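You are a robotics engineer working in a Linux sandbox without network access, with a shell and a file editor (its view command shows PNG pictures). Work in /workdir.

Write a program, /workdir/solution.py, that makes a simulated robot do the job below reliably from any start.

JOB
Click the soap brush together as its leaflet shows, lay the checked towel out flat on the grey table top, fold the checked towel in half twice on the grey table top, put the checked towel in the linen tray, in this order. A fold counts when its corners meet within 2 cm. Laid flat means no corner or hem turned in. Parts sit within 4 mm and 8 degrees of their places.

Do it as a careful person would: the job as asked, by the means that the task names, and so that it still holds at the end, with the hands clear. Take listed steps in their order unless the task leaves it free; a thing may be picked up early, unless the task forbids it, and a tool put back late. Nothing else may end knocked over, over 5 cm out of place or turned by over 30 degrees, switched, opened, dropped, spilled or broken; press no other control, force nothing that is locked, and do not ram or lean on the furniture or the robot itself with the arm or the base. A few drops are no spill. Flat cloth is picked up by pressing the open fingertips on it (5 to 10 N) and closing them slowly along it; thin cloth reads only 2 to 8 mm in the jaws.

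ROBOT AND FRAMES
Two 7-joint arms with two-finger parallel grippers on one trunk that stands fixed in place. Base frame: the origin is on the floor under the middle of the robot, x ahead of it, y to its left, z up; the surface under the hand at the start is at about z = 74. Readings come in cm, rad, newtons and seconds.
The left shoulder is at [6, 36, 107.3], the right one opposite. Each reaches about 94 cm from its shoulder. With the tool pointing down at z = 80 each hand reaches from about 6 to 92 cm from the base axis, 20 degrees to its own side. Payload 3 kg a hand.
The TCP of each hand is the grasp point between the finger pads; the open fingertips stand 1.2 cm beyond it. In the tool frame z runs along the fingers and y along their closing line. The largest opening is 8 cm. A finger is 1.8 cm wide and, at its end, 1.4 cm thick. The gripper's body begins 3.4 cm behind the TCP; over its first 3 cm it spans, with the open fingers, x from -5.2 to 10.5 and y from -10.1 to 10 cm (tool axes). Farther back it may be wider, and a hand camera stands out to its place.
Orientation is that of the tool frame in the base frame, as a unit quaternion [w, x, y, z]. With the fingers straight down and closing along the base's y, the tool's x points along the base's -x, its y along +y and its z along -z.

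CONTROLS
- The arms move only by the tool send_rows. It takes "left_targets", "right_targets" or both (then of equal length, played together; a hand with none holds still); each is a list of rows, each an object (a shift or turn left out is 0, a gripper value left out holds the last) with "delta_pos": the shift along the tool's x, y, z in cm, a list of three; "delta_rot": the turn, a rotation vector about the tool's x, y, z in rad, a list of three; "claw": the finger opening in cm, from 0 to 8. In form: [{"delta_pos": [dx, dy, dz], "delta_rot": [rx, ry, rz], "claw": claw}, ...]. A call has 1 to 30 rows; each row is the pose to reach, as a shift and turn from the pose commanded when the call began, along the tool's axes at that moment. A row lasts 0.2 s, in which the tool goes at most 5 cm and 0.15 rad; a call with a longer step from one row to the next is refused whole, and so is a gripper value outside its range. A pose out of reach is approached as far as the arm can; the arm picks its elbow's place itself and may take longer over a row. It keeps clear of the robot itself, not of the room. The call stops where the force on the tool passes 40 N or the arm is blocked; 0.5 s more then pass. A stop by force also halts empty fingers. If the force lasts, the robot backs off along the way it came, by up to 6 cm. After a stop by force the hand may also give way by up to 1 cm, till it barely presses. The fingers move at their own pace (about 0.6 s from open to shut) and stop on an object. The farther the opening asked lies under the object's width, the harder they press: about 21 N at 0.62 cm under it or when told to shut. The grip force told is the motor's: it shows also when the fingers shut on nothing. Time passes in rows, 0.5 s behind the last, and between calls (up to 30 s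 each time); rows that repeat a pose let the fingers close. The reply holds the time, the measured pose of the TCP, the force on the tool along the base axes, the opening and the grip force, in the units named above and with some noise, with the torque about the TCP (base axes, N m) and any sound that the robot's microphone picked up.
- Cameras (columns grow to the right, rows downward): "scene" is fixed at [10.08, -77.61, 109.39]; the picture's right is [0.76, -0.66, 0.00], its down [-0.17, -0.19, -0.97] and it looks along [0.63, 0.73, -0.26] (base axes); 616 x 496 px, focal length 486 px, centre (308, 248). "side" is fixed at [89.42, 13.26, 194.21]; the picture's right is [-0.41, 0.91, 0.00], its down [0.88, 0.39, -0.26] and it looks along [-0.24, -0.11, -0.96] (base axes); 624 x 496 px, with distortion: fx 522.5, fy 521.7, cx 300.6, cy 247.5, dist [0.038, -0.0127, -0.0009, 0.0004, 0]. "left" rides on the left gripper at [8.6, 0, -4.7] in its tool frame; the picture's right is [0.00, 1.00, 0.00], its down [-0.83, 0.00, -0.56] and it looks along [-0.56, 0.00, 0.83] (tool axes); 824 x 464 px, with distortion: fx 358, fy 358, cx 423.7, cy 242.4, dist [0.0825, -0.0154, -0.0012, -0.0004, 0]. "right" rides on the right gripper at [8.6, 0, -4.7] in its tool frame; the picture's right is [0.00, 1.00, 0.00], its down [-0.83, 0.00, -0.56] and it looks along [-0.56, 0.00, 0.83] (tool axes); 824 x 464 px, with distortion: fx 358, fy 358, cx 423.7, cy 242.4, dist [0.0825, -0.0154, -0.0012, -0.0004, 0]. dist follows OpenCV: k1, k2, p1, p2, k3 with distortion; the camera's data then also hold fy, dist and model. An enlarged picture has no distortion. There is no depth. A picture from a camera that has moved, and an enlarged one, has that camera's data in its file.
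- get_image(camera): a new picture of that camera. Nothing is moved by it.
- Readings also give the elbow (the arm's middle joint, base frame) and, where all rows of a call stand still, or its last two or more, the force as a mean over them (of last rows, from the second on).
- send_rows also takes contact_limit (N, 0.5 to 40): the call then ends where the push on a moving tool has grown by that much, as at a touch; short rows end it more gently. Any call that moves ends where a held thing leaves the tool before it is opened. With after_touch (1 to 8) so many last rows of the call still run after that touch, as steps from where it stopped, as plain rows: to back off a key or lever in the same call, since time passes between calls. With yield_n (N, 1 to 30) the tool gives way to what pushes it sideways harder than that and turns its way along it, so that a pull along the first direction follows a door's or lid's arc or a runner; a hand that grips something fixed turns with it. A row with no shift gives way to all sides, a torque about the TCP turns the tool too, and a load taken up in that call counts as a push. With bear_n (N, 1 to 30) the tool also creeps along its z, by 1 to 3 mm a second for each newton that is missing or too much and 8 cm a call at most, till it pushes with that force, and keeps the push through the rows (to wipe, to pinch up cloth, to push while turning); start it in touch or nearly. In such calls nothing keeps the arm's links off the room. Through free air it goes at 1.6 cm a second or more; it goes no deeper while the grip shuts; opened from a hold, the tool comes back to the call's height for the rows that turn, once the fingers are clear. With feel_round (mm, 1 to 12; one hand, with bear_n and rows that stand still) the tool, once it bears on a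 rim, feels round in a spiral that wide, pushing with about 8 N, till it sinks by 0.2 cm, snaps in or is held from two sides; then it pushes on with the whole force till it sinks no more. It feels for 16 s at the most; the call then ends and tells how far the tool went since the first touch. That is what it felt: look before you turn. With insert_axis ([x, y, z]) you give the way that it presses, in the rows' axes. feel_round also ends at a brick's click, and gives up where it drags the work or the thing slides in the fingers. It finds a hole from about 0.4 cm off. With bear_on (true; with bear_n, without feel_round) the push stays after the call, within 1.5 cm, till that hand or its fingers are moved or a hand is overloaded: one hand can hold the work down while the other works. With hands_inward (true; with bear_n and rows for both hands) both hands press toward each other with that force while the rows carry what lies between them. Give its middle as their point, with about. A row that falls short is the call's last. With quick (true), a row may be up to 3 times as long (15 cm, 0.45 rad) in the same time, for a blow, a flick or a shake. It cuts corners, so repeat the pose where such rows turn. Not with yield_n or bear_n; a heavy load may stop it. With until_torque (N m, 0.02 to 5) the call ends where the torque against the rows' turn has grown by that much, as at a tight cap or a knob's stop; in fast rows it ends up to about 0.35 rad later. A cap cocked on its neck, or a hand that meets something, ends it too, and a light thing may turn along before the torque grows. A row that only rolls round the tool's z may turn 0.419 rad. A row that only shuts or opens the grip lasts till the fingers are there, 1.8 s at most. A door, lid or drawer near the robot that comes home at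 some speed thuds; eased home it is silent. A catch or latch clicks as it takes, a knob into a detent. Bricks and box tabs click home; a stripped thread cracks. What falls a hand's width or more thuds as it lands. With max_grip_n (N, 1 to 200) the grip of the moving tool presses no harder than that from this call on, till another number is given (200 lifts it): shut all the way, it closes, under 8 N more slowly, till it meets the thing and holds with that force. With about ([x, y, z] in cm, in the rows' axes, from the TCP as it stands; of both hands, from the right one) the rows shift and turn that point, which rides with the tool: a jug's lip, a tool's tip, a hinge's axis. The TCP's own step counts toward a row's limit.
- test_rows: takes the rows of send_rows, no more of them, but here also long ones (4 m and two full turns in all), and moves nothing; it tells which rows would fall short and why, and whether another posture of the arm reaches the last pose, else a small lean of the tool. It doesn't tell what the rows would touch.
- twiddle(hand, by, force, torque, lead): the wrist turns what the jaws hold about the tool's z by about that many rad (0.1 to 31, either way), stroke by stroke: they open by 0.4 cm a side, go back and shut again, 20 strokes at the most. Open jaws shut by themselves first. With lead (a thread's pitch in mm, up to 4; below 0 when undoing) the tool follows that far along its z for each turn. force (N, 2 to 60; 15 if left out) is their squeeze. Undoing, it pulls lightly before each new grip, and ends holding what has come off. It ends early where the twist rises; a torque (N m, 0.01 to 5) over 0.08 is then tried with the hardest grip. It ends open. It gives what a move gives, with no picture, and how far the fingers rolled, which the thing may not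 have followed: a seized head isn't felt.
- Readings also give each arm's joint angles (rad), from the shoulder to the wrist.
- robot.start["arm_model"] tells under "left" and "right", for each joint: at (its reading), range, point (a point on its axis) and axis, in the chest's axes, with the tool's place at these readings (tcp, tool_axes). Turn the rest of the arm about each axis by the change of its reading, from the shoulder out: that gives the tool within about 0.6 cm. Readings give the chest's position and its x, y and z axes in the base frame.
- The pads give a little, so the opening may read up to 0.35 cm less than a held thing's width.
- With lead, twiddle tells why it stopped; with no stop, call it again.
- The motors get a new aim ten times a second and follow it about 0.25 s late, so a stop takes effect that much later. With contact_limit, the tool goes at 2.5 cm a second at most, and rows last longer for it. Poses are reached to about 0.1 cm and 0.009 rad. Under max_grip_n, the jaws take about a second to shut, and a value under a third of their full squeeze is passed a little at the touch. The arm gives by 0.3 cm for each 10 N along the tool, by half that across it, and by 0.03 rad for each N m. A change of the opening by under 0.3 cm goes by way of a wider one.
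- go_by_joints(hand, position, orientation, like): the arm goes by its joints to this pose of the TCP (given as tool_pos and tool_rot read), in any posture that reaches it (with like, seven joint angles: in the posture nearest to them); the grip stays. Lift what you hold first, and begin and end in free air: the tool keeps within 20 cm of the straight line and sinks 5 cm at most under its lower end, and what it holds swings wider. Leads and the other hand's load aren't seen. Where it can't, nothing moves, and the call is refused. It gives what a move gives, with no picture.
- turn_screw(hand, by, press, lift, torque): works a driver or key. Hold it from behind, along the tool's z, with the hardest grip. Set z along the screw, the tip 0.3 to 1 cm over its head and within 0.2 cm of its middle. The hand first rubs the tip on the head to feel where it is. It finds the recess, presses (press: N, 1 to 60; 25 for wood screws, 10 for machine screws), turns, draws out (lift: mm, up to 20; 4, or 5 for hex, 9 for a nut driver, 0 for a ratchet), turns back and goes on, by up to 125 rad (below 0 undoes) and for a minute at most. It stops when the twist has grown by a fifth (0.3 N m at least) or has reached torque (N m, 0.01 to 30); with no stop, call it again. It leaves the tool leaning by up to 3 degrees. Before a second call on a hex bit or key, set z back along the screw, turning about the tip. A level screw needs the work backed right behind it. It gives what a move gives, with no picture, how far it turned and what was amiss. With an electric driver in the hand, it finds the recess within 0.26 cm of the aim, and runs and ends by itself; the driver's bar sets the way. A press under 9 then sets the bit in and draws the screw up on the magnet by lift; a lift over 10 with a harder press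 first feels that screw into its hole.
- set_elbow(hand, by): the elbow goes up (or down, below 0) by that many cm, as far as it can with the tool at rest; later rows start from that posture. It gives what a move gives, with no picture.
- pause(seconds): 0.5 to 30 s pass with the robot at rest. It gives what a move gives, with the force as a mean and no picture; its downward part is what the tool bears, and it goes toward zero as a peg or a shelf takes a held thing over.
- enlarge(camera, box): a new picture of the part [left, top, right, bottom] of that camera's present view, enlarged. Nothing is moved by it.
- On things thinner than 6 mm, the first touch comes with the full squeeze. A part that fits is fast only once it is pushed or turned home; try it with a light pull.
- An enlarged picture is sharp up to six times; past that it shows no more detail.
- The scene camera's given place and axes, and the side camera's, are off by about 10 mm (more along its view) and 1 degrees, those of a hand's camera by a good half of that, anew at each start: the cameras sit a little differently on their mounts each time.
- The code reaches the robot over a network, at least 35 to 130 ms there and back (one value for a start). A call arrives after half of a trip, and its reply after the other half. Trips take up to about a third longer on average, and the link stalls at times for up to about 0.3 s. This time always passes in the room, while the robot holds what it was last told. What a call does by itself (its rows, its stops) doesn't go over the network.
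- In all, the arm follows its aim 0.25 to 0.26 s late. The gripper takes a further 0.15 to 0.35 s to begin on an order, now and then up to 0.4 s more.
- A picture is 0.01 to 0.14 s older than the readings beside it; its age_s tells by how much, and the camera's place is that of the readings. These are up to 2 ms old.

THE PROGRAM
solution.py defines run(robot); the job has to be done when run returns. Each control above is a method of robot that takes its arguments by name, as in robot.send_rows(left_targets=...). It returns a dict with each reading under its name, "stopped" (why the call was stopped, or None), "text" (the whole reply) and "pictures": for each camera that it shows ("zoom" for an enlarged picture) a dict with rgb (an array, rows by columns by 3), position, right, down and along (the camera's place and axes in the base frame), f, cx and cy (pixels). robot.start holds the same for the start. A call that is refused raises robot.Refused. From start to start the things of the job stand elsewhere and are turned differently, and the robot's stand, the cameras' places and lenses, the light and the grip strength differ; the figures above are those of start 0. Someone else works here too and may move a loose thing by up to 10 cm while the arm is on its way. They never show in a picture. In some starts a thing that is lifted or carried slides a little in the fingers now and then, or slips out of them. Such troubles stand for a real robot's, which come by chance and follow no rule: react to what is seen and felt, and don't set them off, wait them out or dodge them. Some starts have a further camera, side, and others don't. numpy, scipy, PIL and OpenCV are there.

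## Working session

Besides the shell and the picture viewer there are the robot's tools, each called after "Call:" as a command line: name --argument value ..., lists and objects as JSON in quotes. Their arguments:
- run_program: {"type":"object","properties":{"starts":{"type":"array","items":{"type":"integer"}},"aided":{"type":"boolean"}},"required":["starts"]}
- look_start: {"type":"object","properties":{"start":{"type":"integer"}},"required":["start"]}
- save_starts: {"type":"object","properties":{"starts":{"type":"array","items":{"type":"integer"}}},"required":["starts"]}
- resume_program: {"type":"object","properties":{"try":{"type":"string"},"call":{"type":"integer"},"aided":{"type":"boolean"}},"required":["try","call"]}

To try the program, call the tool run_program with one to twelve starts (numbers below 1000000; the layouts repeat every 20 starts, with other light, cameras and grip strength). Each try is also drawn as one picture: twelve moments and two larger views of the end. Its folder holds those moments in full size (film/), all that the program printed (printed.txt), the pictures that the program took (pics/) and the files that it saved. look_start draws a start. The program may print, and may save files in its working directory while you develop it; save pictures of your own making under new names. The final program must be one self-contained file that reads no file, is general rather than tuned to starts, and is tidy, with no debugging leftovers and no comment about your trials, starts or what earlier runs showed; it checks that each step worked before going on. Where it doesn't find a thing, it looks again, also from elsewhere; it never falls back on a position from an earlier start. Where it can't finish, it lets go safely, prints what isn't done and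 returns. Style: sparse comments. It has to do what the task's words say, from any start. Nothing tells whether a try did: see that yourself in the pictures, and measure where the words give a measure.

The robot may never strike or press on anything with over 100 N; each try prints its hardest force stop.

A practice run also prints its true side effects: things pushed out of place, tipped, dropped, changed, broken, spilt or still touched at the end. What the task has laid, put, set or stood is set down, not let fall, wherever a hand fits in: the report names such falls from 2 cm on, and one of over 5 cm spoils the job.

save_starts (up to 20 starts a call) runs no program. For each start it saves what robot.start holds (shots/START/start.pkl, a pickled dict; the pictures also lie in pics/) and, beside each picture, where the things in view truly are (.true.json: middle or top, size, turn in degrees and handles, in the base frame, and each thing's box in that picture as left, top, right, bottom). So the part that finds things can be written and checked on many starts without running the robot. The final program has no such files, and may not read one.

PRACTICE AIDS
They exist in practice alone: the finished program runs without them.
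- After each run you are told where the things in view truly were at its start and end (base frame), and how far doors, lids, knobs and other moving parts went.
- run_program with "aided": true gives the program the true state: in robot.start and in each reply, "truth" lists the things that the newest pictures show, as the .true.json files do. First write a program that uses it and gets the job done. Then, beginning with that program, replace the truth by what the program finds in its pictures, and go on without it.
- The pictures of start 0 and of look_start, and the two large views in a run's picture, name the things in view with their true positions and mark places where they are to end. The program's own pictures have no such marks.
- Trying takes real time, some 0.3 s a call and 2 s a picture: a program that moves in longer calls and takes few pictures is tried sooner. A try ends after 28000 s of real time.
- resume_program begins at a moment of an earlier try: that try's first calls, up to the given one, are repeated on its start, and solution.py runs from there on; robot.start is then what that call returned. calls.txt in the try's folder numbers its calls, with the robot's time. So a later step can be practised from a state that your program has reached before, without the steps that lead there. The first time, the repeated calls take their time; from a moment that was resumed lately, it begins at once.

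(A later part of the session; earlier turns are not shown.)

```bash
cd /workdir; mkdir -p v; cat > summ.py <<'E'
import json,glob,pickle,sys,numpy as np,cv2
S=[int(a) for a in sys.argv[1:]] or range(20)
for s in S:
    T={}
    for f in glob.glob(f'shots/{s}/pics/*.true.json'):
        for t in json.load(open(f))['things']: T[t['name']]=t
    d=pickle.load(open(f'shots/{s}/start.pkl','rb'))
    print('==',s,d['left_tool_pos'],d['right_tool_pos'],list(d['pictures']), np.round(d['pictures']['scene']['position']), np.round(d['pictures']['side']['position']) if 'side' in d['pictures'] else None, d['pictures']['left']['f'],d['pictures']['left']['rgb'].shape)
    for n,t in T.items():
        print('  ',n,{k:v for k,v in t.items() if k not in('name','box','corners','tilt')})
E
python3 summ.py
```

```text
== 0 [38.92, 35.66, 105.02] [48.25, -5.07, 104.17] ['scene', 'right', 'left', 'side'] [ 10. -78. 109.] [ 89.  13. 194.] 358.0 (464, 824, 3)
   brush dish {'centre': [67.5, 29.7, 75.0], 'size': [8.6, 8.6, 2.0], 'yaw': 58.0, 'foot_top_z': [74.0, 76.0]}
   bristle head {'centre': [55.7, 48.4, 76.1], 'size': [5.4, 5.4, 4.3], 'yaw': 150.0, 'foot_top_z': [74.0, 78.3]}
   brush seal {'centre': [65.6, 45.6, 74.9], 'size': [4.8, 4.8, 0.4], 'yaw': -81.0, 'foot_top_z': [74.7, 75.1]}
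   soap chamber {'centre': [46.5, 46.3, 76.2], 'size': [5.2, 5.2, 4.4], 'yaw': 35.0, 'foot_top_z': [74.0, 78.4]}
   push top {'centre': [47.4, 16.8, 74.9], 'size': [3.6, 3.6, 1.9], 'yaw': 119.0, 'foot_top_z': [74.0, 75.9]}
   checked towel {'centre': [63.9, 3.9, 75.8], 'top_z': 79.5, 'own_corners': [[53.0, 9.6, 74.1], [64.1, 10.3, 74.2], [66.4, 9.8, 74.1], [68.1, -10.3, 74.1]], 'lies_open': 0.23}
   grey table top {'top': [72.7, 5.2, 74.0], 'size': [96.0, 61.5], 'yaw': -90.0}
   linen tray {'top': [72.1, -29.3, 74.6], 'size': [21.3, 29.3], 'yaw': -92.0}
   ring rest {'centre': [65.6, 45.6, 74.3], 'size': [4.4, 7.4, 0.7], 'yaw': -81.0, 'foot_top_z': [74.0, 74.7]}
== 1 [60.72, 24.31, 108.03] [48.75, -21.12, 108.6] ['scene', 'right', 'left', 'side'] [ 21. -98. 107.] [ 97.   5. 193.] 358.0 (464, 824, 3)
   brush dish {'centre': [69.2, 8.1, 75.0], 'size': [8.6, 8.6, 2.0], 'yaw': 172.0, 'foot_top_z': [74.0, 76.0]}
   bristle head {'centre': [53.7, 17.1, 76.1], 'size': [5.4, 5.4, 4.3], 'yaw': 58.0, 'foot_top_z': [74.0, 78.3]}
   brush seal {'centre': [66.5, 25.2, 74.9], 'size': [4.8, 4.8, 0.4], 'yaw': -61.0, 'foot_top_z': [74.7, 75.1]}
   soap chamber {'centre': [55.8, 32.3, 76.2], 'size': [5.2, 5.2, 4.4], 'yaw': 100.0, 'foot_top_z': [74.0, 78.4]}
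   push top {'centre': [77.5, 17.3, 74.9], 'size': [3.6, 3.6, 1.9], 'yaw': -159.0, 'foot_top_z': [74.0, 75.9]}
   checked towel {'centre': [64.2, -15.6, 75.9], 'top_z': 79.7, 'own_corners': [[57.5, -6.3, 74.1], [67.0, -11.5, 74.1], [70.7, -12.6, 74.1], [56.0, -28.0, 74.1]], 'lies_open': 0.22}
   grey table top {'top': [77.8, -9.8, 74.0], 'size': [96.0, 61.5], 'yaw': -90.0}
   linen tray {'top': [71.9, -42.3, 74.6], 'size': [21.3, 29.3], 'yaw': -99.0}
   ring rest {'centre': [66.5, 25.2, 74.3], 'size': [4.4, 7.4, 0.7], 'yaw': -61.0, 'foot_top_z': [74.0, 74.7]}
== 2 [59.31, 29.42, 103.99] [50.07, -19.57, 107.73] ['scene', 'right', 'left', 'side'] [ 28. 118. 126.] [ 40.  -4. 191.] 358.0 (464, 824, 3)
   brush dish {'centre': [65.2, 19.0, 75.0], 'size': [8.6, 8.6, 2.0], 'yaw': -92.0, 'foot_top_z': [74.0, 76.0]}
   bristle head {'centre': [49.6, 15.4, 76.1], 'size': [5.4, 5.4, 4.3], 'yaw': -178.0, 'foot_top_z': [74.0, 78.3]}
   brush seal {'centre': [81.3, 17.8, 74.9], 'size': [4.8, 4.8, 0.4], 'yaw': -103.0, 'foot_top_z': [74.7, 75.1]}
   soap chamber {'centre': [58.8, 31.2, 76.2], 'size': [5.2, 5.2, 4.4], 'yaw': 134.0, 'foot_top_z': [74.0, 78.4]}
   push top {'centre': [61.4, 8.7, 74.9], 'size': [3.6, 3.6, 1.9], 'yaw': -126.0, 'foot_top_z': [74.0, 75.9]}
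   checked towel {'centre': [67.7, -12.1, 75.8], 'top_z': 79.9, 'own_corners': [[58.0, -3.6, 74.1], [68.7, -5.6, 74.1], [69.9, -6.7, 74.2], [68.6, -23.1, 74.1]], 'lies_open': 0.24}
   grey table top {'top': [77.8, -9.8, 74.0], 'size': [96.0, 61.5], 'yaw': -90.0}
   linen tray {'centre': [72.2, -39.8, 75.4], 'size': [22.5, 30.5, 2.8], 'yaw': -83.0, 'foot_top_z': [74.0, 76.8]}
   ring rest {'centre': [81.3, 17.8, 74.3], 'size': [4.4, 7.4, 0.7], 'yaw': -103.0, 'foot_top_z': [74.0, 74.7]}
== 3 [44.3, 35.18, 98.12] [64.89, -2.52, 103.57] ['scene', 'right', 'left', 'side'] [  13. -110.  144.] [ 74.  29. 193.] 358.0 (464, 824, 3)
   brush dish {'centre': [68.2, 29.2, 75.0], 'size': [8.6, 8.6, 2.0], 'yaw': 172.0, 'foot_top_z': [74.0, 76.0]}
   bristle head {'centre': [59.6, 41.7, 76.1], 'size': [5.4, 5.4, 4.3], 'yaw': -32.0, 'foot_top_z': [74.0, 78.3]}
   brush seal {'centre': [71.5, 46.1, 74.9], 'size': [4.8, 4.8, 0.4], 'yaw': -111.0, 'foot_top_z': [74.7, 75.1]}
   soap chamber {'centre': [47.5, 40.1, 76.2], 'size': [5.2, 5.2, 4.4], 'yaw': -72.0, 'foot_top_z': [74.0, 78.4]}
   push top {'centre': [52.8, 49.6, 74.9], 'size': [3.6, 3.6, 1.9], 'yaw': -116.0, 'foot_top_z': [74.0, 75.9]}
   checked towel {'centre': [66.0, 1.5, 76.1], 'top_z': 80.6, 'own_corners': [[64.7, 13.4, 74.1], [71.3, 5.0, 74.1], [73.6, 4.2, 74.1], [61.0, -8.5, 74.1]], 'lies_open': 0.2}
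   grey table top {'top': [72.7, 5.2, 74.0], 'size': [96.0, 61.5], 'yaw': -90.0}
   linen tray {'centre': [66.1, -27.4, 75.4], 'size': [22.5, 30.5, 2.8], 'yaw': -89.0, 'foot_top_z': [74.0, 76.8]}
   ring rest {'centre': [71.5, 46.1, 74.3], 'size': [4.4, 7.4, 0.7], 'yaw': -111.0, 'foot_top_z': [74.0, 74.7]}
   soap brush leaflet {'centre': [92.1, 22.7, 87.3], 'size': [42.0, 19.3, 26.5], 'yaw': -87.0, 'foot_top_z': [74.0, 100.5]}
== 4 [52.08, 33.16, 107.74] [55.1, -18.98, 100.65] ['scene', 'right', 'left', 'side'] [  3.  69. 120.] [ 40.   4. 192.] 358.0 (464, 824, 3)
   brush dish {'centre': [63.4, 21.5, 75.0], 'size': [8.6, 8.6, 2.0], 'yaw': 88.0, 'foot_top_z': [74.0, 76.0]}
   bristle head {'centre': [53.5, 21.8, 76.1], 'size': [5.4, 5.4, 4.3], 'yaw': -37.0, 'foot_top_z': [74.0, 78.3]}
   brush seal {'centre': [78.5, 33.5, 74.9], 'size': [4.8, 4.8, 0.4], 'yaw': -71.0, 'foot_top_z': [74.7, 75.1]}
   soap chamber {'centre': [78.4, 17.1, 76.2], 'size': [5.2, 5.2, 4.4], 'yaw': 43.0, 'foot_top_z': [74.0, 78.4]}
   push top {'centre': [53.9, 32.2, 74.9], 'size': [3.6, 3.6, 1.9], 'yaw': -134.0, 'foot_top_z': [74.0, 75.9]}
   checked towel {'centre': [63.7, -10.8, 75.8], 'top_z': 79.3, 'own_corners': [[57.9, 0.3, 74.1], [67.0, -5.0, 74.1], [70.3, -6.8, 74.5], [52.8, -26.2, 74.3]], 'lies_open': 0.25}
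   grey table top {'top': [77.8, -4.8, 74.0], 'size': [96.0, 61.5], 'yaw': -90.0}
   linen tray {'centre': [78.8, -36.9, 75.4], 'size': [22.5, 30.5, 2.8], 'yaw': -101.0, 'foot_top_z': [74.0, 76.8]}
   ring rest {'centre': [78.5, 33.5, 74.3], 'size': [4.4, 7.4, 0.7], 'yaw': -71.0, 'foot_top_z': [74.0, 74.7]}
== 5 [50.34, 19.95, 100.69] [50.54, -18.17, 108.51] ['scene', 'right', 'left', 'side'] [  5. 108. 134.] [ 76.  27. 189.] 358.0 (464, 824, 3)
   brush dish {'centre': [61.5, 17.7, 75.0], 'size': [8.6, 8.6, 2.0], 'yaw': 159.0, 'foot_top_z': [74.0, 76.0]}
   bristle head {'centre': [50.2, 21.5, 76.1], 'size': [5.4, 5.4, 4.3], 'yaw': 52.0, 'foot_top_z': [74.0, 78.3]}
   brush seal {'centre': [67.0, 28.6, 74.9], 'size': [4.8, 4.8, 0.4], 'yaw': -81.0, 'foot_top_z': [74.7, 75.1]}
   soap chamber {'centre': [55.0, 32.7, 76.2], 'size': [5.2, 5.2, 4.4], 'yaw': 15.0, 'foot_top_z': [74.0, 78.4]}
   push top {'centre': [47.0, 30.4, 74.9], 'size': [3.6, 3.6, 1.9], 'yaw': 92.0, 'foot_top_z': [74.0, 75.9]}
   checked towel {'centre': [62.7, -11.6, 75.9], 'top_z': 80.5, 'own_corners': [[57.5, -0.4, 74.1], [66.8, -5.5, 74.1], [69.7, -9.0, 75.5], [54.5, -26.4, 74.1]], 'lies_open': 0.26}
   grey table top {'top': [67.8, -9.8, 74.0], 'size': [96.0, 61.5], 'yaw': -90.0}
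   linen tray {'centre': [59.5, -42.8, 75.4], 'size': [22.5, 30.5, 2.8], 'yaw': -85.0, 'foot_top_z': [74.0, 76.8]}
   ring rest {'centre': [67.0, 28.6, 74.3], 'size': [4.4, 7.4, 0.7], 'yaw': -81.0, 'foot_top_z': [74.0, 74.7]}
   soap brush leaflet {'centre': [85.5, 11.1, 87.3], 'size': [42.0, 19.3, 26.5], 'yaw': -86.0, 'foot_top_z': [74.0, 100.5]}
== 6 [57.37, 36.35, 106.05] [54.75, -19.11, 105.58] ['scene', 'right', 'left', 'side'] [ 18. 120. 119.] [ 65. -24. 191.] 358.0 (464, 824, 3)
   brush dish {'centre': [84.9, 29.7, 75.0], 'size': [8.6, 8.6, 2.0], 'yaw': -11.0, 'foot_top_z': [74.0, 76.0]}
   bristle head {'centre': [71.8, 30.5, 76.1], 'size': [5.4, 5.4, 4.3], 'yaw': 73.0, 'foot_top_z': [74.0, 78.3]}
   brush seal {'centre': [79.2, 40.6, 74.9], 'size': [4.8, 4.8, 0.4], 'yaw': -115.0, 'foot_top_z': [74.7, 75.1]}
   soap chamber {'centre': [58.2, 37.7, 76.2], 'size': [5.2, 5.2, 4.4], 'yaw': -156.0, 'foot_top_z': [74.0, 78.4]}
   push top {'centre': [58.7, 20.5, 74.9], 'size': [3.6, 3.6, 1.9], 'yaw': 173.0, 'foot_top_z': [74.0, 75.9]}
   checked towel {'centre': [70.1, -0.8, 75.8], 'top_z': 80.8, 'own_corners': [[67.8, 10.9, 74.1], [75.4, 3.3, 74.2], [78.1, 2.9, 74.1], [57.5, -7.1, 74.1]], 'lies_open': 0.23}
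   grey table top {'top': [82.7, 0.2, 74.0], 'size': [96.0, 61.5], 'yaw': -90.0}
   linen tray {'centre': [83.0, -31.9, 75.4], 'size': [22.5, 30.5, 2.8], 'yaw': -93.0, 'foot_top_z': [74.0, 76.8]}
   ring rest {'centre': [79.2, 40.6, 74.3], 'size': [4.4, 7.4, 0.7], 'yaw': -115.0, 'foot_top_z': [74.0, 74.7]}
== 7 [46.06, 36.44, 99.48] [64.14, -14.39, 106.16] ['scene', 'right', 'left', 'side'] [ 25.  92. 115.] [ 90. -11. 194.] 358.0 (464, 824, 3)
   brush dish {'centre': [74.1, 18.8, 75.0], 'size': [8.6, 8.6, 2.0], 'yaw': -115.0, 'foot_top_z': [74.0, 76.0]}
   bristle head {'centre': [67.2, 31.6, 76.1], 'size': [5.4, 5.4, 4.3], 'yaw': 54.0, 'foot_top_z': [74.0, 78.3]}
   brush seal {'centre': [69.2, 41.2, 74.9], 'size': [4.8, 4.8, 0.4], 'yaw': -70.0, 'foot_top_z': [74.7, 75.1]}
   soap chamber {'centre': [56.0, 25.5, 76.2], 'size': [5.2, 5.2, 4.4], 'yaw': 154.0, 'foot_top_z': [74.0, 78.4]}
   push top {'centre': [46.1, 40.1, 74.9], 'size': [3.6, 3.6, 1.9], 'yaw': -130.0, 'foot_top_z': [74.0, 75.9]}
   checked towel {'centre': [67.2, -0.8, 75.9], 'top_z': 79.9, 'own_corners': [[64.6, 11.0, 74.1], [71.6, 3.0, 74.2], [73.4, 2.3, 74.1], [58.5, -7.0, 74.1]], 'lies_open': 0.21}
   grey table top {'top': [72.7, 0.2, 74.0], 'size': [96.0, 61.5], 'yaw': -90.0}
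   linen tray {'centre': [62.2, -29.9, 75.4], 'size': [22.5, 30.5, 2.8], 'yaw': -85.0, 'foot_top_z': [74.0, 76.8]}
   ring rest {'centre': [69.2, 41.2, 74.3], 'size': [4.4, 7.4, 0.7], 'yaw': -70.0, 'foot_top_z': [74.0, 74.7]}
== 8 [55.9, 31.36, 100.19] [54.05, -20.65, 102.71] ['scene', 'right', 'left', 'side'] [  6. 111. 134.] [ 92.  -3. 194.] 358.0 (464, 824, 3)
   brush dish {'centre': [65.0, 16.3, 75.0], 'size': [8.6, 8.6, 2.0], 'yaw': -173.0, 'foot_top_z': [74.0, 76.0]}
   bristle head {'centre': [55.5, 31.2, 76.1], 'size': [5.4, 5.4, 4.3], 'yaw': 173.0, 'foot_top_z': [74.0, 78.3]}
   brush seal {'centre': [83.1, 37.0, 74.9], 'size': [4.8, 4.8, 0.4], 'yaw': -96.0, 'foot_top_z': [74.7, 75.1]}
   soap chamber {'centre': [71.4, 28.0, 76.2], 'size': [5.2, 5.2, 4.4], 'yaw': -146.0, 'foot_top_z': [74.0, 78.4]}
   push top {'centre': [53.7, 21.5, 74.9], 'size': [3.6, 3.6, 1.9], 'yaw': -106.0, 'foot_top_z': [74.0, 75.9]}
   checked towel {'centre': [58.3, -7.6, 75.9], 'top_z': 79.7, 'own_corners': [[54.9, 4.6, 74.1], [62.6, -3.0, 74.1], [63.2, -3.8, 76.8], [49.7, -16.5, 74.1]], 'lies_open': 0.24}
   grey table top {'top': [72.8, -4.8, 74.0], 'size': [96.0, 61.5], 'yaw': -90.0}
   linen tray {'centre': [64.3, -34.9, 75.4], 'size': [22.5, 30.5, 2.8], 'yaw': -82.0, 'foot_top_z': [74.0, 76.8]}
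   ring rest {'centre': [83.1, 37.0, 74.3], 'size': [4.4, 7.4, 0.7], 'yaw': -96.0, 'foot_top_z': [74.0, 74.7]}
   soap brush leaflet {'centre': [89.8, 10.1, 87.3], 'size': [42.0, 19.3, 26.5], 'yaw': -85.0, 'foot_top_z': [74.0, 100.5]}
== 9 [48.02, 36.9, 101.43] [53.66, -11.59, 106.51] ['scene', 'right', 'left', 'side'] [ 19. -84. 125.] [ 83. -15. 194.] 358.0 (464, 824, 3)
   brush dish {'centre': [69.4, 16.3, 75.0], 'size': [8.6, 8.6, 2.0], 'yaw': -177.0, 'foot_top_z': [74.0, 76.0]}
   bristle head {'centre': [49.9, 16.4, 76.1], 'size': [5.4, 5.4, 4.3], 'yaw': -153.0, 'foot_top_z': [74.0, 78.3]}
   brush seal {'centre': [69.3, 36.1, 74.9], 'size': [4.8, 4.8, 0.4], 'yaw': -78.0, 'foot_top_z': [74.7, 75.1]}
   soap chamber {'centre': [52.7, 44.7, 76.2], 'size': [5.2, 5.2, 4.4], 'yaw': 112.0, 'foot_top_z': [74.0, 78.4]}
   push top {'centre': [70.3, 43.9, 74.9], 'size': [3.6, 3.6, 1.9], 'yaw': 4.0, 'foot_top_z': [74.0, 75.9]}
   checked towel {'centre': [61.4, -4.0, 75.8], 'top_z': 80.3, 'own_corners': [[50.8, 1.8, 74.1], [61.3, 1.5, 74.1], [64.9, 2.1, 74.1], [58.9, -11.8, 76.1]], 'lies_open': 0.23}
   grey table top {'top': [72.7, 0.2, 74.0], 'size': [96.0, 61.5], 'yaw': -90.0}
   linen tray {'centre': [71.8, -31.1, 75.4], 'size': [22.5, 30.5, 2.8], 'yaw': -83.0, 'foot_top_z': [74.0, 76.8]}
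   ring rest {'centre': [69.3, 36.1, 74.3], 'size': [4.4, 7.4, 0.7], 'yaw': -78.0, 'foot_top_z': [74.0, 74.7]}
== 10 [61.79, 22.98, 98.02] [48.62, -18.64, 101.08] ['scene', 'right', 'left', 'side'] [  6.  78. 109.] [ 75. -47. 188.] 358.0 (464, 824, 3)
   brush dish {'centre': [52.5, 22.1, 75.0], 'size': [8.6, 8.6, 2.0], 'yaw': -77.0, 'foot_top_z': [74.0, 76.0]}
   bristle head {'centre': [60.2, 7.0, 76.1], 'size': [5.4, 5.4, 4.3], 'yaw': -24.0, 'foot_top_z': [74.0, 78.3]}
   brush seal {'centre': [62.1, 33.2, 74.9], 'size': [4.8, 4.8, 0.4], 'yaw': -78.0, 'foot_top_z': [74.7, 75.1]}
   soap chamber {'centre': [38.2, 12.2, 76.2], 'size': [5.2, 5.2, 4.4], 'yaw': 28.0, 'foot_top_z': [74.0, 78.4]}
   push top {'centre': [34.7, 24.3, 74.9], 'size': [3.6, 3.6, 1.9], 'yaw': 58.0, 'foot_top_z': [74.0, 75.9]}
   checked towel {'centre': [55.9, -7.8, 76.0], 'top_z': 79.8, 'own_corners': [[52.2, 2.9, 74.1], [59.6, -4.5, 74.2], [62.4, -5.7, 74.1], [44.7, -15.4, 74.5]], 'lies_open': 0.21}
   grey table top {'top': [62.7, -9.8, 74.0], 'size': [96.0, 61.5], 'yaw': -90.0}
   linen tray {'centre': [53.2, -42.1, 75.4], 'size': [22.5, 30.5, 2.8], 'yaw': -87.0, 'foot_top_z': [74.0, 76.8]}
   ring rest {'centre': [62.1, 33.2, 74.3], 'size': [4.4, 7.4, 0.7], 'yaw': -78.0, 'foot_top_z': [74.0, 74.7]}
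   soap brush leaflet {'centre': [79.9, 11.9, 87.3], 'size': [42.0, 19.3, 26.5], 'yaw': -88.0, 'foot_top_z': [74.0, 100.5]}
== 11 [52.04, 42.1, 100.26] [66.59, -3.4, 99.41] ['scene', 'right', 'left', 'side'] [ 22. 136. 118.] [ 91.   4. 197.] 358.0 (464, 824, 3)
   brush dish {'centre': [62.4, 49.7, 75.0], 'size': [8.6, 8.6, 2.0], 'yaw': 35.0, 'foot_top_z': [74.0, 76.0]}
   bristle head {'centre': [50.2, 36.5, 76.1], 'size': [5.4, 5.4, 4.3], 'yaw': -31.0, 'foot_top_z': [74.0, 78.3]}
   brush seal {'centre': [81.9, 43.9, 74.9], 'size': [4.8, 4.8, 0.4], 'yaw': -75.0, 'foot_top_z': [74.7, 75.1]}
   soap chamber {'centre': [62.7, 24.0, 76.2], 'size': [5.2, 5.2, 4.4], 'yaw': -55.0, 'foot_top_z': [74.0, 78.4]}
   push top {'centre': [58.0, 32.4, 74.9], 'size': [3.6, 3.6, 1.9], 'yaw': 65.0, 'foot_top_z': [74.0, 75.9]}
   checked towel {'centre': [64.7, 3.2, 75.9], 'top_z': 80.3, 'own_corners': [[60.0, 15.0, 74.1], [68.7, 9.0, 74.1], [71.5, 7.4, 74.1], [55.9, -5.2, 74.1]], 'lies_open': 0.22}
   grey table top {'top': [77.7, 5.2, 74.0], 'size': [96.0, 61.5], 'yaw': -90.0}
   linen tray {'centre': [72.5, -24.0, 75.4], 'size': [22.5, 30.5, 2.8], 'yaw': -93.0, 'foot_top_z': [74.0, 76.8]}
   soap brush leaflet {'centre': [96.1, 14.8, 87.3], 'size': [42.0, 19.3, 26.5], 'yaw': -89.0, 'foot_top_z': [74.0, 100.5]}
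   ring rest {'centre': [81.9, 43.9, 74.3], 'size': [4.4, 7.4, 0.7], 'yaw': -75.0, 'foot_top_z': [74.0, 74.7]}
== 12 [60.15, 32.51, 108.49] [55.73, -23.52, 98.1] ['scene', 'right', 'left', 'side'] [ -2.  65. 132.] [ 67. -14. 196.] 358.0 (464, 824, 3)
   brush dish {'centre': [61.7, 17.0, 75.0], 'size': [8.6, 8.6, 2.0], 'yaw': -73.0, 'foot_top_z': [74.0, 76.0]}
   bristle head {'centre': [41.1, 31.4, 76.1], 'size': [5.4, 5.4, 4.3], 'yaw': 17.0, 'foot_top_z': [74.0, 78.3]}
   brush seal {'centre': [61.0, 30.9, 74.9], 'size': [4.8, 4.8, 0.4], 'yaw': -119.0, 'foot_top_z': [74.7, 75.1]}
   soap chamber {'centre': [49.0, 22.4, 76.2], 'size': [5.2, 5.2, 4.4], 'yaw': 15.0, 'foot_top_z': [74.0, 78.4]}
   push top {'centre': [38.1, 16.8, 74.9], 'size': [3.6, 3.6, 1.9], 'yaw': -37.0, 'foot_top_z': [74.0, 75.9]}
   checked towel {'centre': [52.1, -12.5, 76.0], 'top_z': 79.6, 'own_corners': [[48.8, -0.5, 74.1], [56.5, -8.1, 74.1], [57.7, -10.4, 74.1], [43.0, -16.4, 76.5]], 'lies_open': 0.22}
   grey table top {'top': [62.8, -9.8, 74.0], 'size': [96.0, 61.5], 'yaw': -90.0}
   linen tray {'centre': [51.4, -40.0, 75.4], 'size': [22.5, 30.5, 2.8], 'yaw': -82.0, 'foot_top_z': [74.0, 76.8]}
   ring rest {'centre': [61.0, 30.9, 74.3], 'size': [4.4, 7.4, 0.7], 'yaw': -119.0, 'foot_top_z': [74.0, 74.7]}
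   soap brush leaflet {'centre': [82.7, 6.7, 87.3], 'size': [42.0, 19.3, 26.5], 'yaw': -90.0, 'foot_top_z': [74.0, 100.5]}
   door lever {'centre': [97.2, 56.2, 102.1], 'handles': [[89.4, 59.2, 102.2]], 'moves': 'turns', 'axis': [-1.0, 0.0, 0.0], 'pivot': [95.2, 52.2, 102.0], 'now': -0.0, 'shut_open': [0.0, 40.0]}
== 13 [56.19, 22.19, 106.96] [59.72, -27.4, 101.06] ['scene', 'right', 'left', 'side'] [ 20. 113. 129.] [ 82. -24. 194.] 358.0 (464, 824, 3)
   brush dish {'centre': [72.5, 10.5, 75.0], 'size': [8.6, 8.6, 2.0], 'yaw': 166.0, 'foot_top_z': [74.0, 76.0]}
   bristle head {'centre': [57.8, 26.5, 76.1], 'size': [5.4, 5.4, 4.3], 'yaw': 105.0, 'foot_top_z': [74.0, 78.3]}
   brush seal {'centre': [70.1, 29.9, 74.9], 'size': [4.8, 4.8, 0.4], 'yaw': -86.0, 'foot_top_z': [74.7, 75.1]}
   soap chamber {'centre': [55.2, 14.9, 76.2], 'size': [5.2, 5.2, 4.4], 'yaw': 111.0, 'foot_top_z': [74.0, 78.4]}
   push top {'centre': [72.6, 22.2, 74.9], 'size': [3.6, 3.6, 1.9], 'yaw': -84.0, 'foot_top_z': [74.0, 75.9]}
   checked towel {'centre': [66.5, -9.0, 75.9], 'top_z': 80.2, 'own_corners': [[59.8, 0.8, 74.1], [69.3, -4.4, 74.2], [73.1, -6.2, 74.8], [59.3, -23.0, 74.1]], 'lies_open': 0.24}
   grey table top {'top': [72.8, -9.8, 74.0], 'size': [96.0, 61.5], 'yaw': -90.0}
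   linen tray {'centre': [72.3, -42.4, 75.4], 'size': [22.5, 30.5, 2.8], 'yaw': -93.0, 'foot_top_z': [74.0, 76.8]}
   ring rest {'centre': [70.1, 29.9, 74.3], 'size': [4.4, 7.4, 0.7], 'yaw': -86.0, 'foot_top_z': [74.0, 74.7]}
== 14 [60.34, 22.06, 103.26] [51.5, -18.16, 99.31] ['scene', 'right', 'left', 'side'] [ 26. -99. 123.] [ 67. -51. 187.] 358.0 (464, 824, 3)
   brush dish {'centre': [61.7, 20.5, 75.0], 'size': [8.6, 8.6, 2.0], 'yaw': -95.0, 'foot_top_z': [74.0, 76.0]}
   bristle head {'centre': [71.4, 17.2, 76.1], 'size': [5.4, 5.4, 4.3], 'yaw': -105.0, 'foot_top_z': [74.0, 78.3]}
   brush seal {'centre': [74.2, 35.4, 74.9], 'size': [4.8, 4.8, 0.4], 'yaw': -91.0, 'foot_top_z': [74.7, 75.1]}
   soap chamber {'centre': [51.3, 5.6, 76.2], 'size': [5.2, 5.2, 4.4], 'yaw': 163.0, 'foot_top_z': [74.0, 78.4]}
   push top {'centre': [47.4, 13.2, 74.9], 'size': [3.6, 3.6, 1.9], 'yaw': -37.0, 'foot_top_z': [74.0, 75.9]}
   checked towel {'centre': [65.8, -6.9, 76.0], 'top_z': 80.1, 'own_corners': [[58.6, 2.8, 74.1], [68.3, -2.5, 74.1], [71.8, -4.0, 74.7], [56.8, -15.8, 74.2]], 'lies_open': 0.21}
   grey table top {'top': [67.8, -9.8, 74.0], 'size': [96.0, 61.5], 'yaw': -90.0}
   linen tray {'centre': [63.1, -42.5, 75.4], 'size': [22.5, 30.5, 2.8], 'yaw': -80.0, 'foot_top_z': [74.0, 76.8]}
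   ring rest {'centre': [74.2, 35.4, 74.3], 'size': [4.4, 7.4, 0.7], 'yaw': -91.0, 'foot_top_z': [74.0, 74.7]}
   soap brush leaflet {'centre': [88.4, 10.2, 87.3], 'size': [42.0, 19.3, 26.5], 'yaw': -90.0, 'foot_top_z': [74.0, 100.5]}
== 15 [60.26, 33.39, 105.44] [62.58, -12.67, 102.37] ['scene', 'right', 'left', 'side'] [  -8. -114.  133.] [ 33. -17. 190.] 358.0 (464, 824, 3)
   brush dish {'centre': [60.9, 15.6, 75.0], 'size': [8.6, 8.6, 2.0], 'yaw': -157.0, 'foot_top_z': [74.0, 76.0]}
   bristle head {'centre': [49.2, 25.3, 76.1], 'size': [5.4, 5.4, 4.3], 'yaw': 86.0, 'foot_top_z': [74.0, 78.3]}
   brush seal {'centre': [59.8, 30.5, 74.9], 'size': [4.8, 4.8, 0.4], 'yaw': -100.0, 'foot_top_z': [74.7, 75.1]}
   soap chamber {'centre': [70.1, 27.8, 76.2], 'size': [5.2, 5.2, 4.4], 'yaw': 66.0, 'foot_top_z': [74.0, 78.4]}
   push top {'centre': [47.9, 35.1, 74.9], 'size': [3.6, 3.6, 1.9], 'yaw': 42.0, 'foot_top_z': [74.0, 75.9]}
   checked towel {'centre': [57.9, -9.4, 75.7], 'top_z': 79.5, 'own_corners': [[52.3, 1.6, 74.1], [60.8, -4.2, 74.1], [63.6, -3.5, 74.1], [50.3, -20.4, 74.4]], 'lies_open': 0.24}
   grey table top {'top': [72.8, -4.8, 74.0], 'size': [96.0, 61.5], 'yaw': -90.0}
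   linen tray {'centre': [73.7, -39.0, 75.4], 'size': [22.5, 30.5, 2.8], 'yaw': -87.0, 'foot_top_z': [74.0, 76.8]}
   ring rest {'centre': [59.8, 30.5, 74.3], 'size': [4.4, 7.4, 0.7], 'yaw': -100.0, 'foot_top_z': [74.0, 74.7]}
   soap brush leaflet {'centre': [90.6, 9.7, 87.3], 'size': [42.0, 19.3, 26.5], 'yaw': -84.0, 'foot_top_z': [74.0, 100.5]}
== 16 [49.68, 39.67, 99.85] [40.74, -4.94, 105.99] ['scene', 'right', 'left', 'side'] [ -9. -96. 140.] [ 34.  -3. 188.] 358.0 (464, 824, 3)
   brush dish {'centre': [70.4, 36.5, 75.0], 'size': [8.6, 8.6, 2.0], 'yaw': -102.0, 'foot_top_z': [74.0, 76.0]}
   bristle head {'centre': [57.2, 30.4, 76.1], 'size': [5.4, 5.4, 4.3], 'yaw': -48.0, 'foot_top_z': [74.0, 78.3]}
   brush seal {'centre': [81.8, 43.0, 74.9], 'size': [4.8, 4.8, 0.4], 'yaw': -111.0, 'foot_top_z': [74.7, 75.1]}
   soap chamber {'centre': [70.4, 25.1, 76.2], 'size': [5.2, 5.2, 4.4], 'yaw': 56.0, 'foot_top_z': [74.0, 78.4]}
   push top {'centre': [51.4, 44.2, 74.9], 'size': [3.6, 3.6, 1.9], 'yaw': -26.0, 'foot_top_z': [74.0, 75.9]}
   checked towel {'centre': [67.7, -0.6, 75.9], 'top_z': 80.3, 'own_corners': [[59.9, 7.8, 74.1], [69.4, 3.6, 74.1], [71.4, 5.4, 74.1], [60.2, -8.5, 75.6]], 'lies_open': 0.21}
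   grey table top {'top': [77.7, 5.2, 74.0], 'size': [96.0, 61.5], 'yaw': -90.0}
   linen tray {'top': [69.7, -29.5, 74.6], 'size': [21.3, 29.3], 'yaw': -95.0}
   ring rest {'centre': [81.8, 43.0, 74.3], 'size': [4.4, 7.4, 0.7], 'yaw': -111.0, 'foot_top_z': [74.0, 74.7]}
== 17 [57.17, 30.69, 101.16] [64.79, -25.82, 102.15] ['scene', 'right', 'left', 'side'] [ 14. -87. 110.] [ 38. -16. 189.] 358.0 (464, 824, 3)
   brush dish {'centre': [73.2, 23.5, 75.0], 'size': [8.6, 8.6, 2.0], 'yaw': -95.0, 'foot_top_z': [74.0, 76.0]}
   bristle head {'centre': [54.5, 17.8, 76.1], 'size': [5.4, 5.4, 4.3], 'yaw': 143.0, 'foot_top_z': [74.0, 78.3]}
   brush seal {'centre': [85.6, 38.4, 74.9], 'size': [4.8, 4.8, 0.4], 'yaw': -89.0, 'foot_top_z': [74.7, 75.1]}
   soap chamber {'centre': [59.7, 34.0, 76.2], 'size': [5.2, 5.2, 4.4], 'yaw': 148.0, 'foot_top_z': [74.0, 78.4]}
   push top {'centre': [66.3, 13.4, 74.9], 'size': [3.6, 3.6, 1.9], 'yaw': -175.0, 'foot_top_z': [74.0, 75.9]}
   checked towel {'centre': [64.7, -4.4, 76.1], 'top_z': 80.8, 'own_corners': [[61.7, 7.0, 74.1], [68.6, -0.7, 74.2], [70.2, -0.5, 74.6], [58.1, -3.2, 74.7]], 'lies_open': 0.2}
   grey table top {'top': [77.8, -4.8, 74.0], 'size': [96.0, 61.5], 'yaw': -90.0}
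   linen tray {'centre': [67.7, -40.3, 75.4], 'size': [22.5, 30.5, 2.8], 'yaw': -91.0, 'foot_top_z': [74.0, 76.8]}
   ring rest {'centre': [85.6, 38.4, 74.3], 'size': [4.4, 7.4, 0.7], 'yaw': -89.0, 'foot_top_z': [74.0, 74.7]}
== 18 [61.23, 21.87, 107.71] [57.9, -32.73, 103.33] ['scene', 'right', 'left', 'side'] [  8. 113. 116.] [ 11. -17. 224.] 358.0 (464, 824, 3)
   brush dish {'centre': [52.1, 2.8, 75.0], 'size': [8.6, 8.6, 2.0], 'yaw': -83.0, 'foot_top_z': [74.0, 76.0]}
   bristle head {'centre': [59.0, 19.9, 76.1], 'size': [5.4, 5.4, 4.3], 'yaw': 75.0, 'foot_top_z': [74.0, 78.3]}
   brush seal {'centre': [71.7, 26.4, 74.9], 'size': [4.8, 4.8, 0.4], 'yaw': -64.0, 'foot_top_z': [74.7, 75.1]}
   soap chamber {'centre': [63.2, 30.1, 76.2], 'size': [5.2, 5.2, 4.4], 'yaw': -175.0, 'foot_top_z': [74.0, 78.4]}
   push top {'centre': [66.4, 6.6, 74.9], 'size': [3.6, 3.6, 1.9], 'yaw': -170.0, 'foot_top_z': [74.0, 75.9]}
   checked towel {'centre': [63.3, -15.4, 75.9], 'top_z': 80.0, 'own_corners': [[59.7, -3.3, 74.1], [68.0, -9.9, 74.1], [67.4, -11.2, 74.4], [53.1, -27.9, 74.1]], 'lies_open': 0.22}
   grey table top {'top': [72.8, -14.8, 74.0], 'size': [96.0, 61.5], 'yaw': -90.0}
   linen tray {'centre': [73.7, -50.2, 75.4], 'size': [22.5, 30.5, 2.8], 'yaw': -87.0, 'foot_top_z': [74.0, 76.8]}
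   ring rest {'centre': [71.7, 26.4, 74.3], 'size': [4.4, 7.4, 0.7], 'yaw': -64.0, 'foot_top_z': [74.0, 74.7]}
   soap brush leaflet {'centre': [91.8, 1.6, 87.3], 'size': [42.0, 19.3, 26.5], 'yaw': -93.0, 'foot_top_z': [74.0, 100.5]}
== 19 [53.96, 22.54, 102.01] [57.92, -21.83, 104.28] ['scene', 'right', 'left', 'side'] [ 13.  67. 123.] [ 90.  -7. 196.] 358.0 (464, 824, 3)
   brush dish {'centre': [82.0, 11.7, 75.0], 'size': [8.6, 8.6, 2.0], 'yaw': 114.0, 'foot_top_z': [74.0, 76.0]}
   bristle head {'centre': [58.4, 31.6, 76.1], 'size': [5.4, 5.4, 4.3], 'yaw': -90.0, 'foot_top_z': [74.0, 78.3]}
   brush seal {'centre': [83.3, 28.8, 74.9], 'size': [4.8, 4.8, 0.4], 'yaw': -125.0, 'foot_top_z': [74.7, 75.1]}
   soap chamber {'centre': [70.7, 13.5, 76.2], 'size': [5.2, 5.2, 4.4], 'yaw': 113.0, 'foot_top_z': [74.0, 78.4]}
   push top {'centre': [62.0, 24.0, 74.9], 'size': [3.6, 3.6, 1.9], 'yaw': 41.0, 'foot_top_z': [74.0, 75.9]}
   checked towel {'centre': [72.6, -1.7, 75.9], 'top_z': 80.4, 'own_corners': [[69.1, 10.2, 74.1], [76.8, 2.4, 74.1], [79.7, -0.7, 74.1], [63.7, -15.9, 74.1]], 'lies_open': 0.24}
   grey table top {'top': [82.8, -4.8, 74.0], 'size': [96.0, 61.5], 'yaw': -90.0}
   linen tray {'centre': [73.9, -39.5, 75.4], 'size': [22.5, 30.5, 2.8], 'yaw': -94.0, 'foot_top_z': [74.0, 76.8]}
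   ring rest {'centre': [83.3, 28.8, 74.3], 'size': [4.4, 7.4, 0.7], 'yaw': -125.0, 'foot_top_z': [74.0, 74.7]}
```

```bash
cd /workdir; cat > mont.py <<'E'
import sys,cv2,numpy as np
def mont(ims,cols,w=None,labels=None):
    ims=[cv2.imread(i) if isinstance(i,str) else i for i in ims]
    if w: ims=[cv2.resize(i,(w,int(i.shape[0]*w/i.shape[1])),interpolation=cv2.INTER_AREA if w<i.shape[1] else cv2.INTER_CUBIC) for i in ims]
    H=max(i.shape[0] for i in ims);W=max(i.shape[1] for i in ims)
    rows=(len(ims)+cols-1)//cols
    o=np.zeros((rows*H,cols*W,3),np.uint8)
    for k,i in enumerate(ims):
        y,x=k//cols*H,k%cols*W
        o[y:y+i.shape[0],x:x+i.shape[1]]=i
        if labels: cv2.putText(o,str(labels[k]),(x+4,y+16),0,0.5,(0,0,255),2)
    return o
if __name__=='__main__':
    fs=sys.argv[4:]
    cv2.imwrite(sys.argv[1],mont(fs,int(sys.argv[2]),int(sys.argv[3]),[f.split('/')[-1][:-4] if not f.startswith('shots') else f.split('/')[1] for f in fs]))
E
python3 mont.py v/a.jpg 4 480 $(for i in $(seq 0 11); do echo shots/$i/pics/000_side.png; done)
python3 mont.py v/b.jpg 4 480 $(for i in $(seq 0 11); do echo shots/$i/pics/000_scene.png; done)
```

```text
(no output)
```

View /workdir/v/a.jpg

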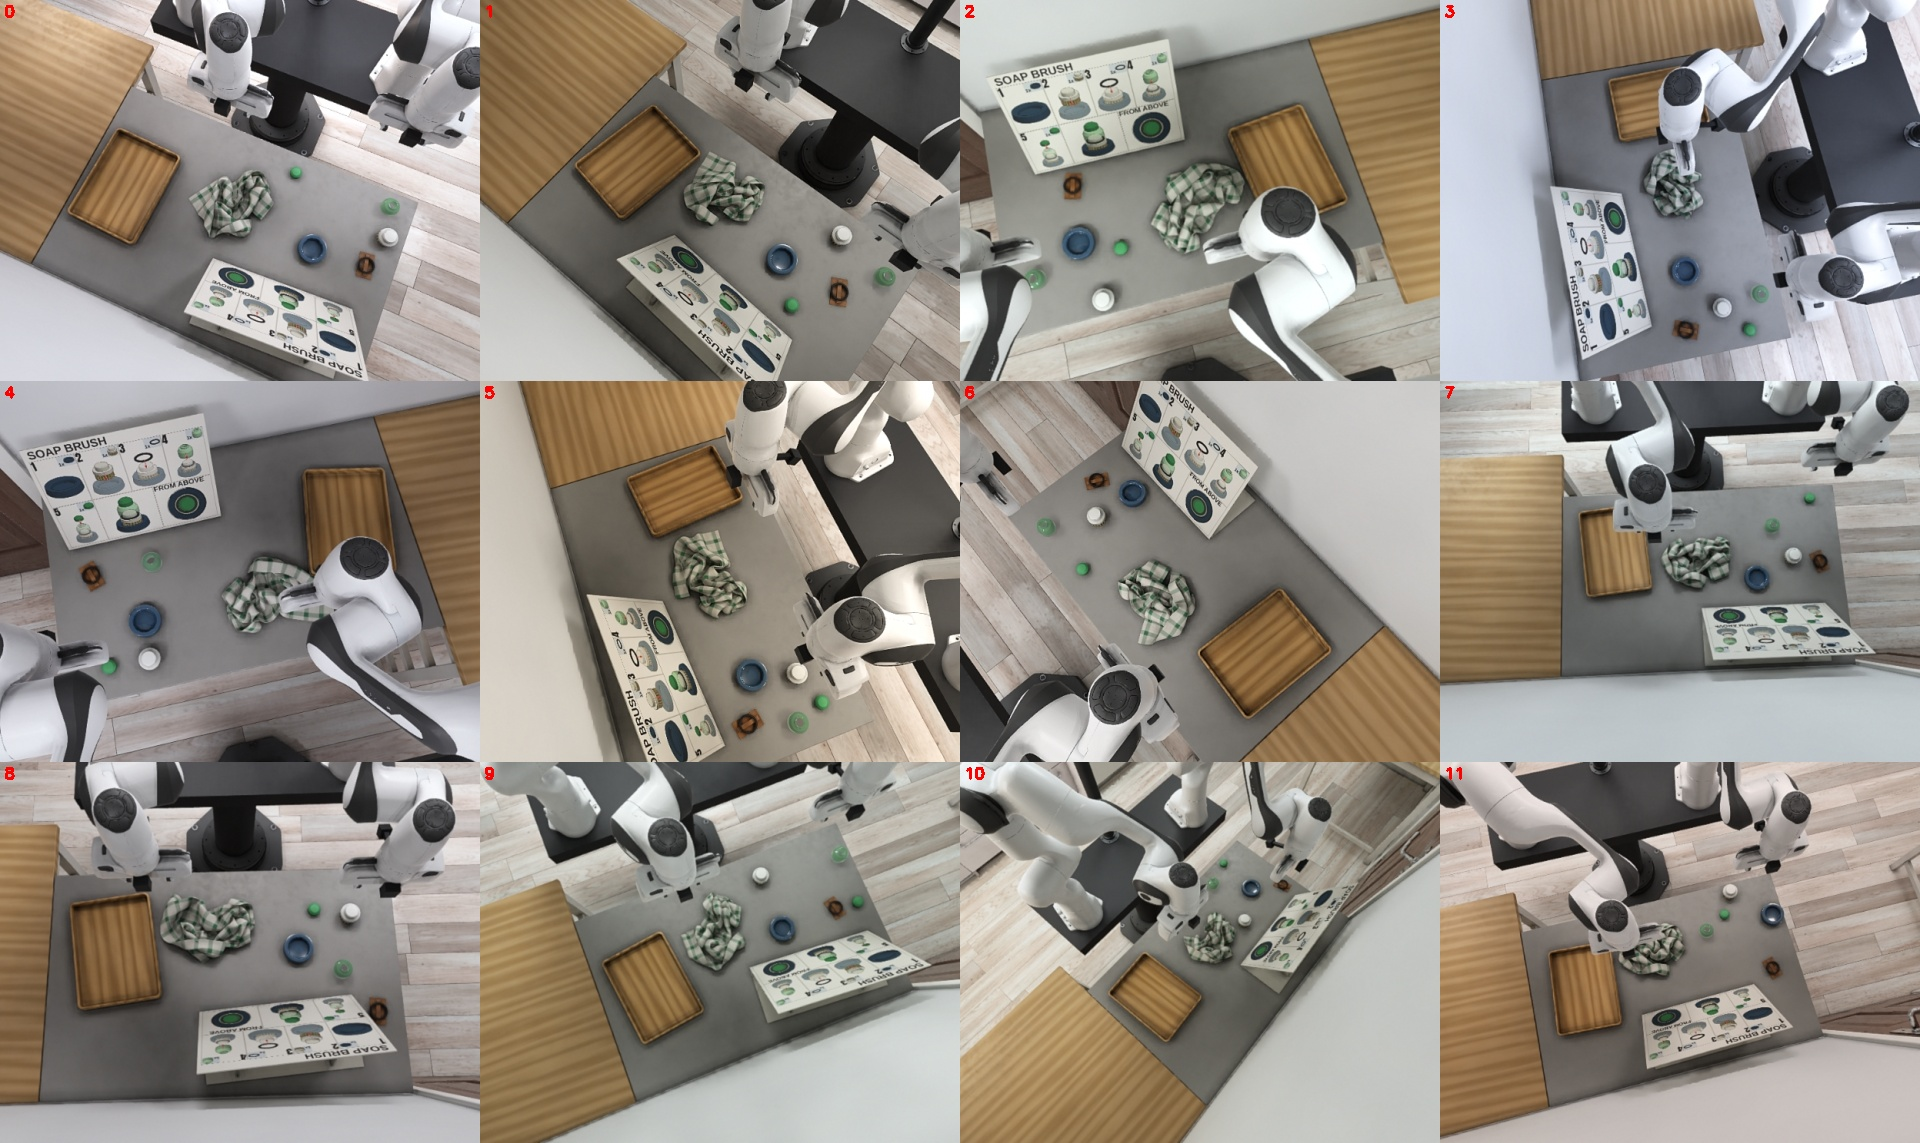

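View /workdir/v/b.jpg

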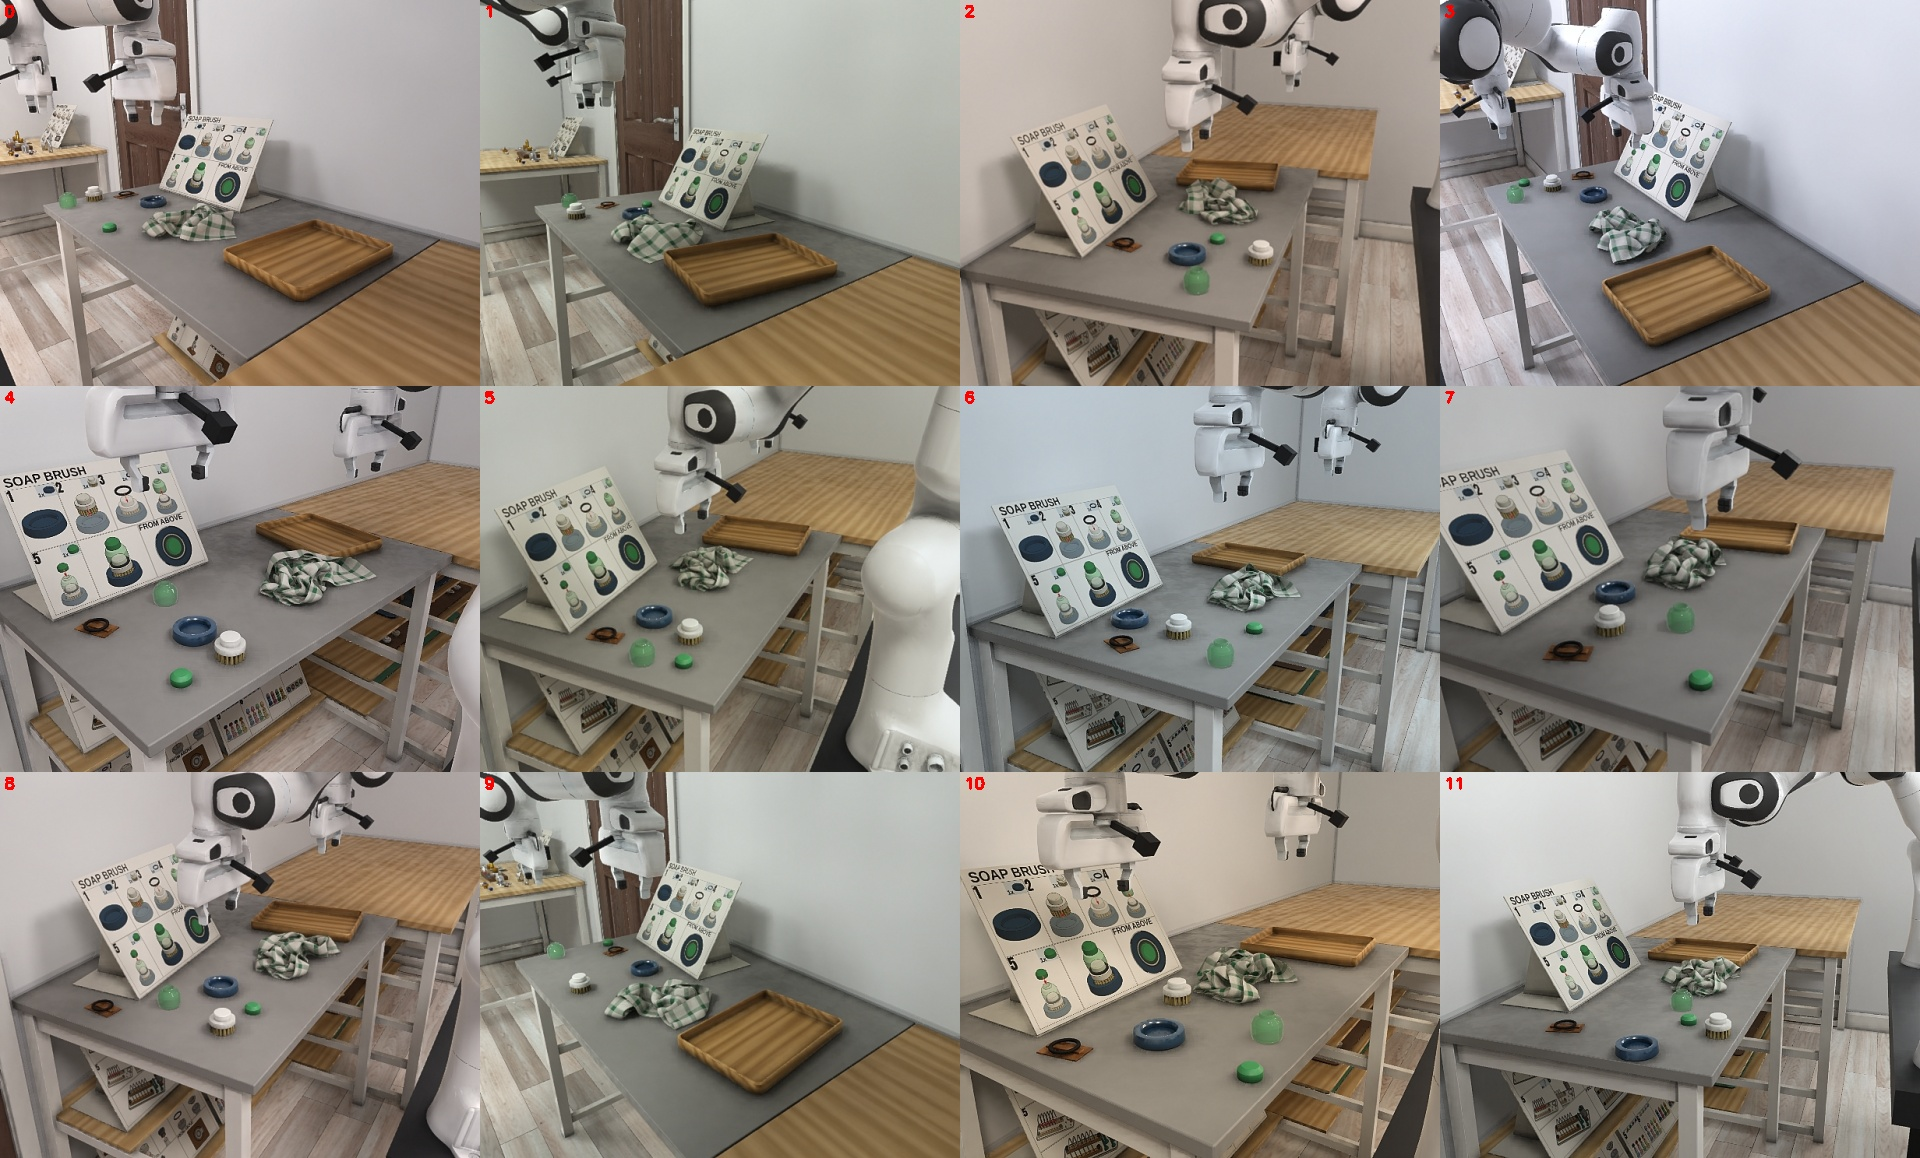

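```bash
cd /workdir; cat > solution.py <<'E'
import numpy as np, cv2, time, os, json
def proj(c,p):
    d=np.array(p)-c['position']; z=d@c['along']
    return c['cx']+c['f']*(d@c['right'])/z, c['cy']+c['f']*(d@c['down'])/z
def run(robot):
    print(os.getcwd(), [a for a in dir(robot) if not a.startswith('_')])
    s=robot.start
    print(s['truth'])
    T={t['name']:t for t in (s['truth']['things'] if isinstance(s['truth'],dict) else s['truth'])}
    c=s['pictures']['scene']
    r=robot.enlarge(camera='scene',box=[0,110,260,340])
    print(r['text'], {k:v for k,v in r['pictures']['zoom'].items() if k!='rgb'}, r['pictures']['zoom']['rgb'].shape, r.keys())
    for n in ['brush dish','bristle head','brush seal','soap chamber','push top','checked towel']:
        u,v=proj(c,T[n]['centre']); h=45 if n!='checked towel' else 75
        t=time.time()
        r=robot.enlarge(camera='scene',box=[int(u-h),int(v-h),int(u+h),int(v+h)])
        print(n,time.time()-t,r['pictures']['zoom']['rgb'].shape, r.get('time'))
    t=time.time()
    r=robot.send_rows(right_targets=[{'delta_pos':[0,0,-i*1.0]} for i in range(1,11)])
    print(time.time()-t,r['text'],r.keys(),r['pictures'].keys())
    t=time.time()
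    r=robot.get_image(camera='right')
    print(time.time()-t,r['text'],r.keys(),r['pictures'].keys())
    t=time.time()
    r=robot.enlarge(camera='right',box=[300,50,712,282])
    print(time.time()-t,r['text'],r.keys(),r['pictures']['zoom']['rgb'].shape)
    t=time.time()
    r=robot.pause(seconds=5)
    print(time.time()-t,r['text'],r.keys())
    t=time.time()
    r=robot.test_rows(right_targets=[{'delta_pos':[-10*i,0,20]} for i in range(1,7)])
    print(time.time()-t,r['text'],r.keys())
E
```

```text
(no output)
```

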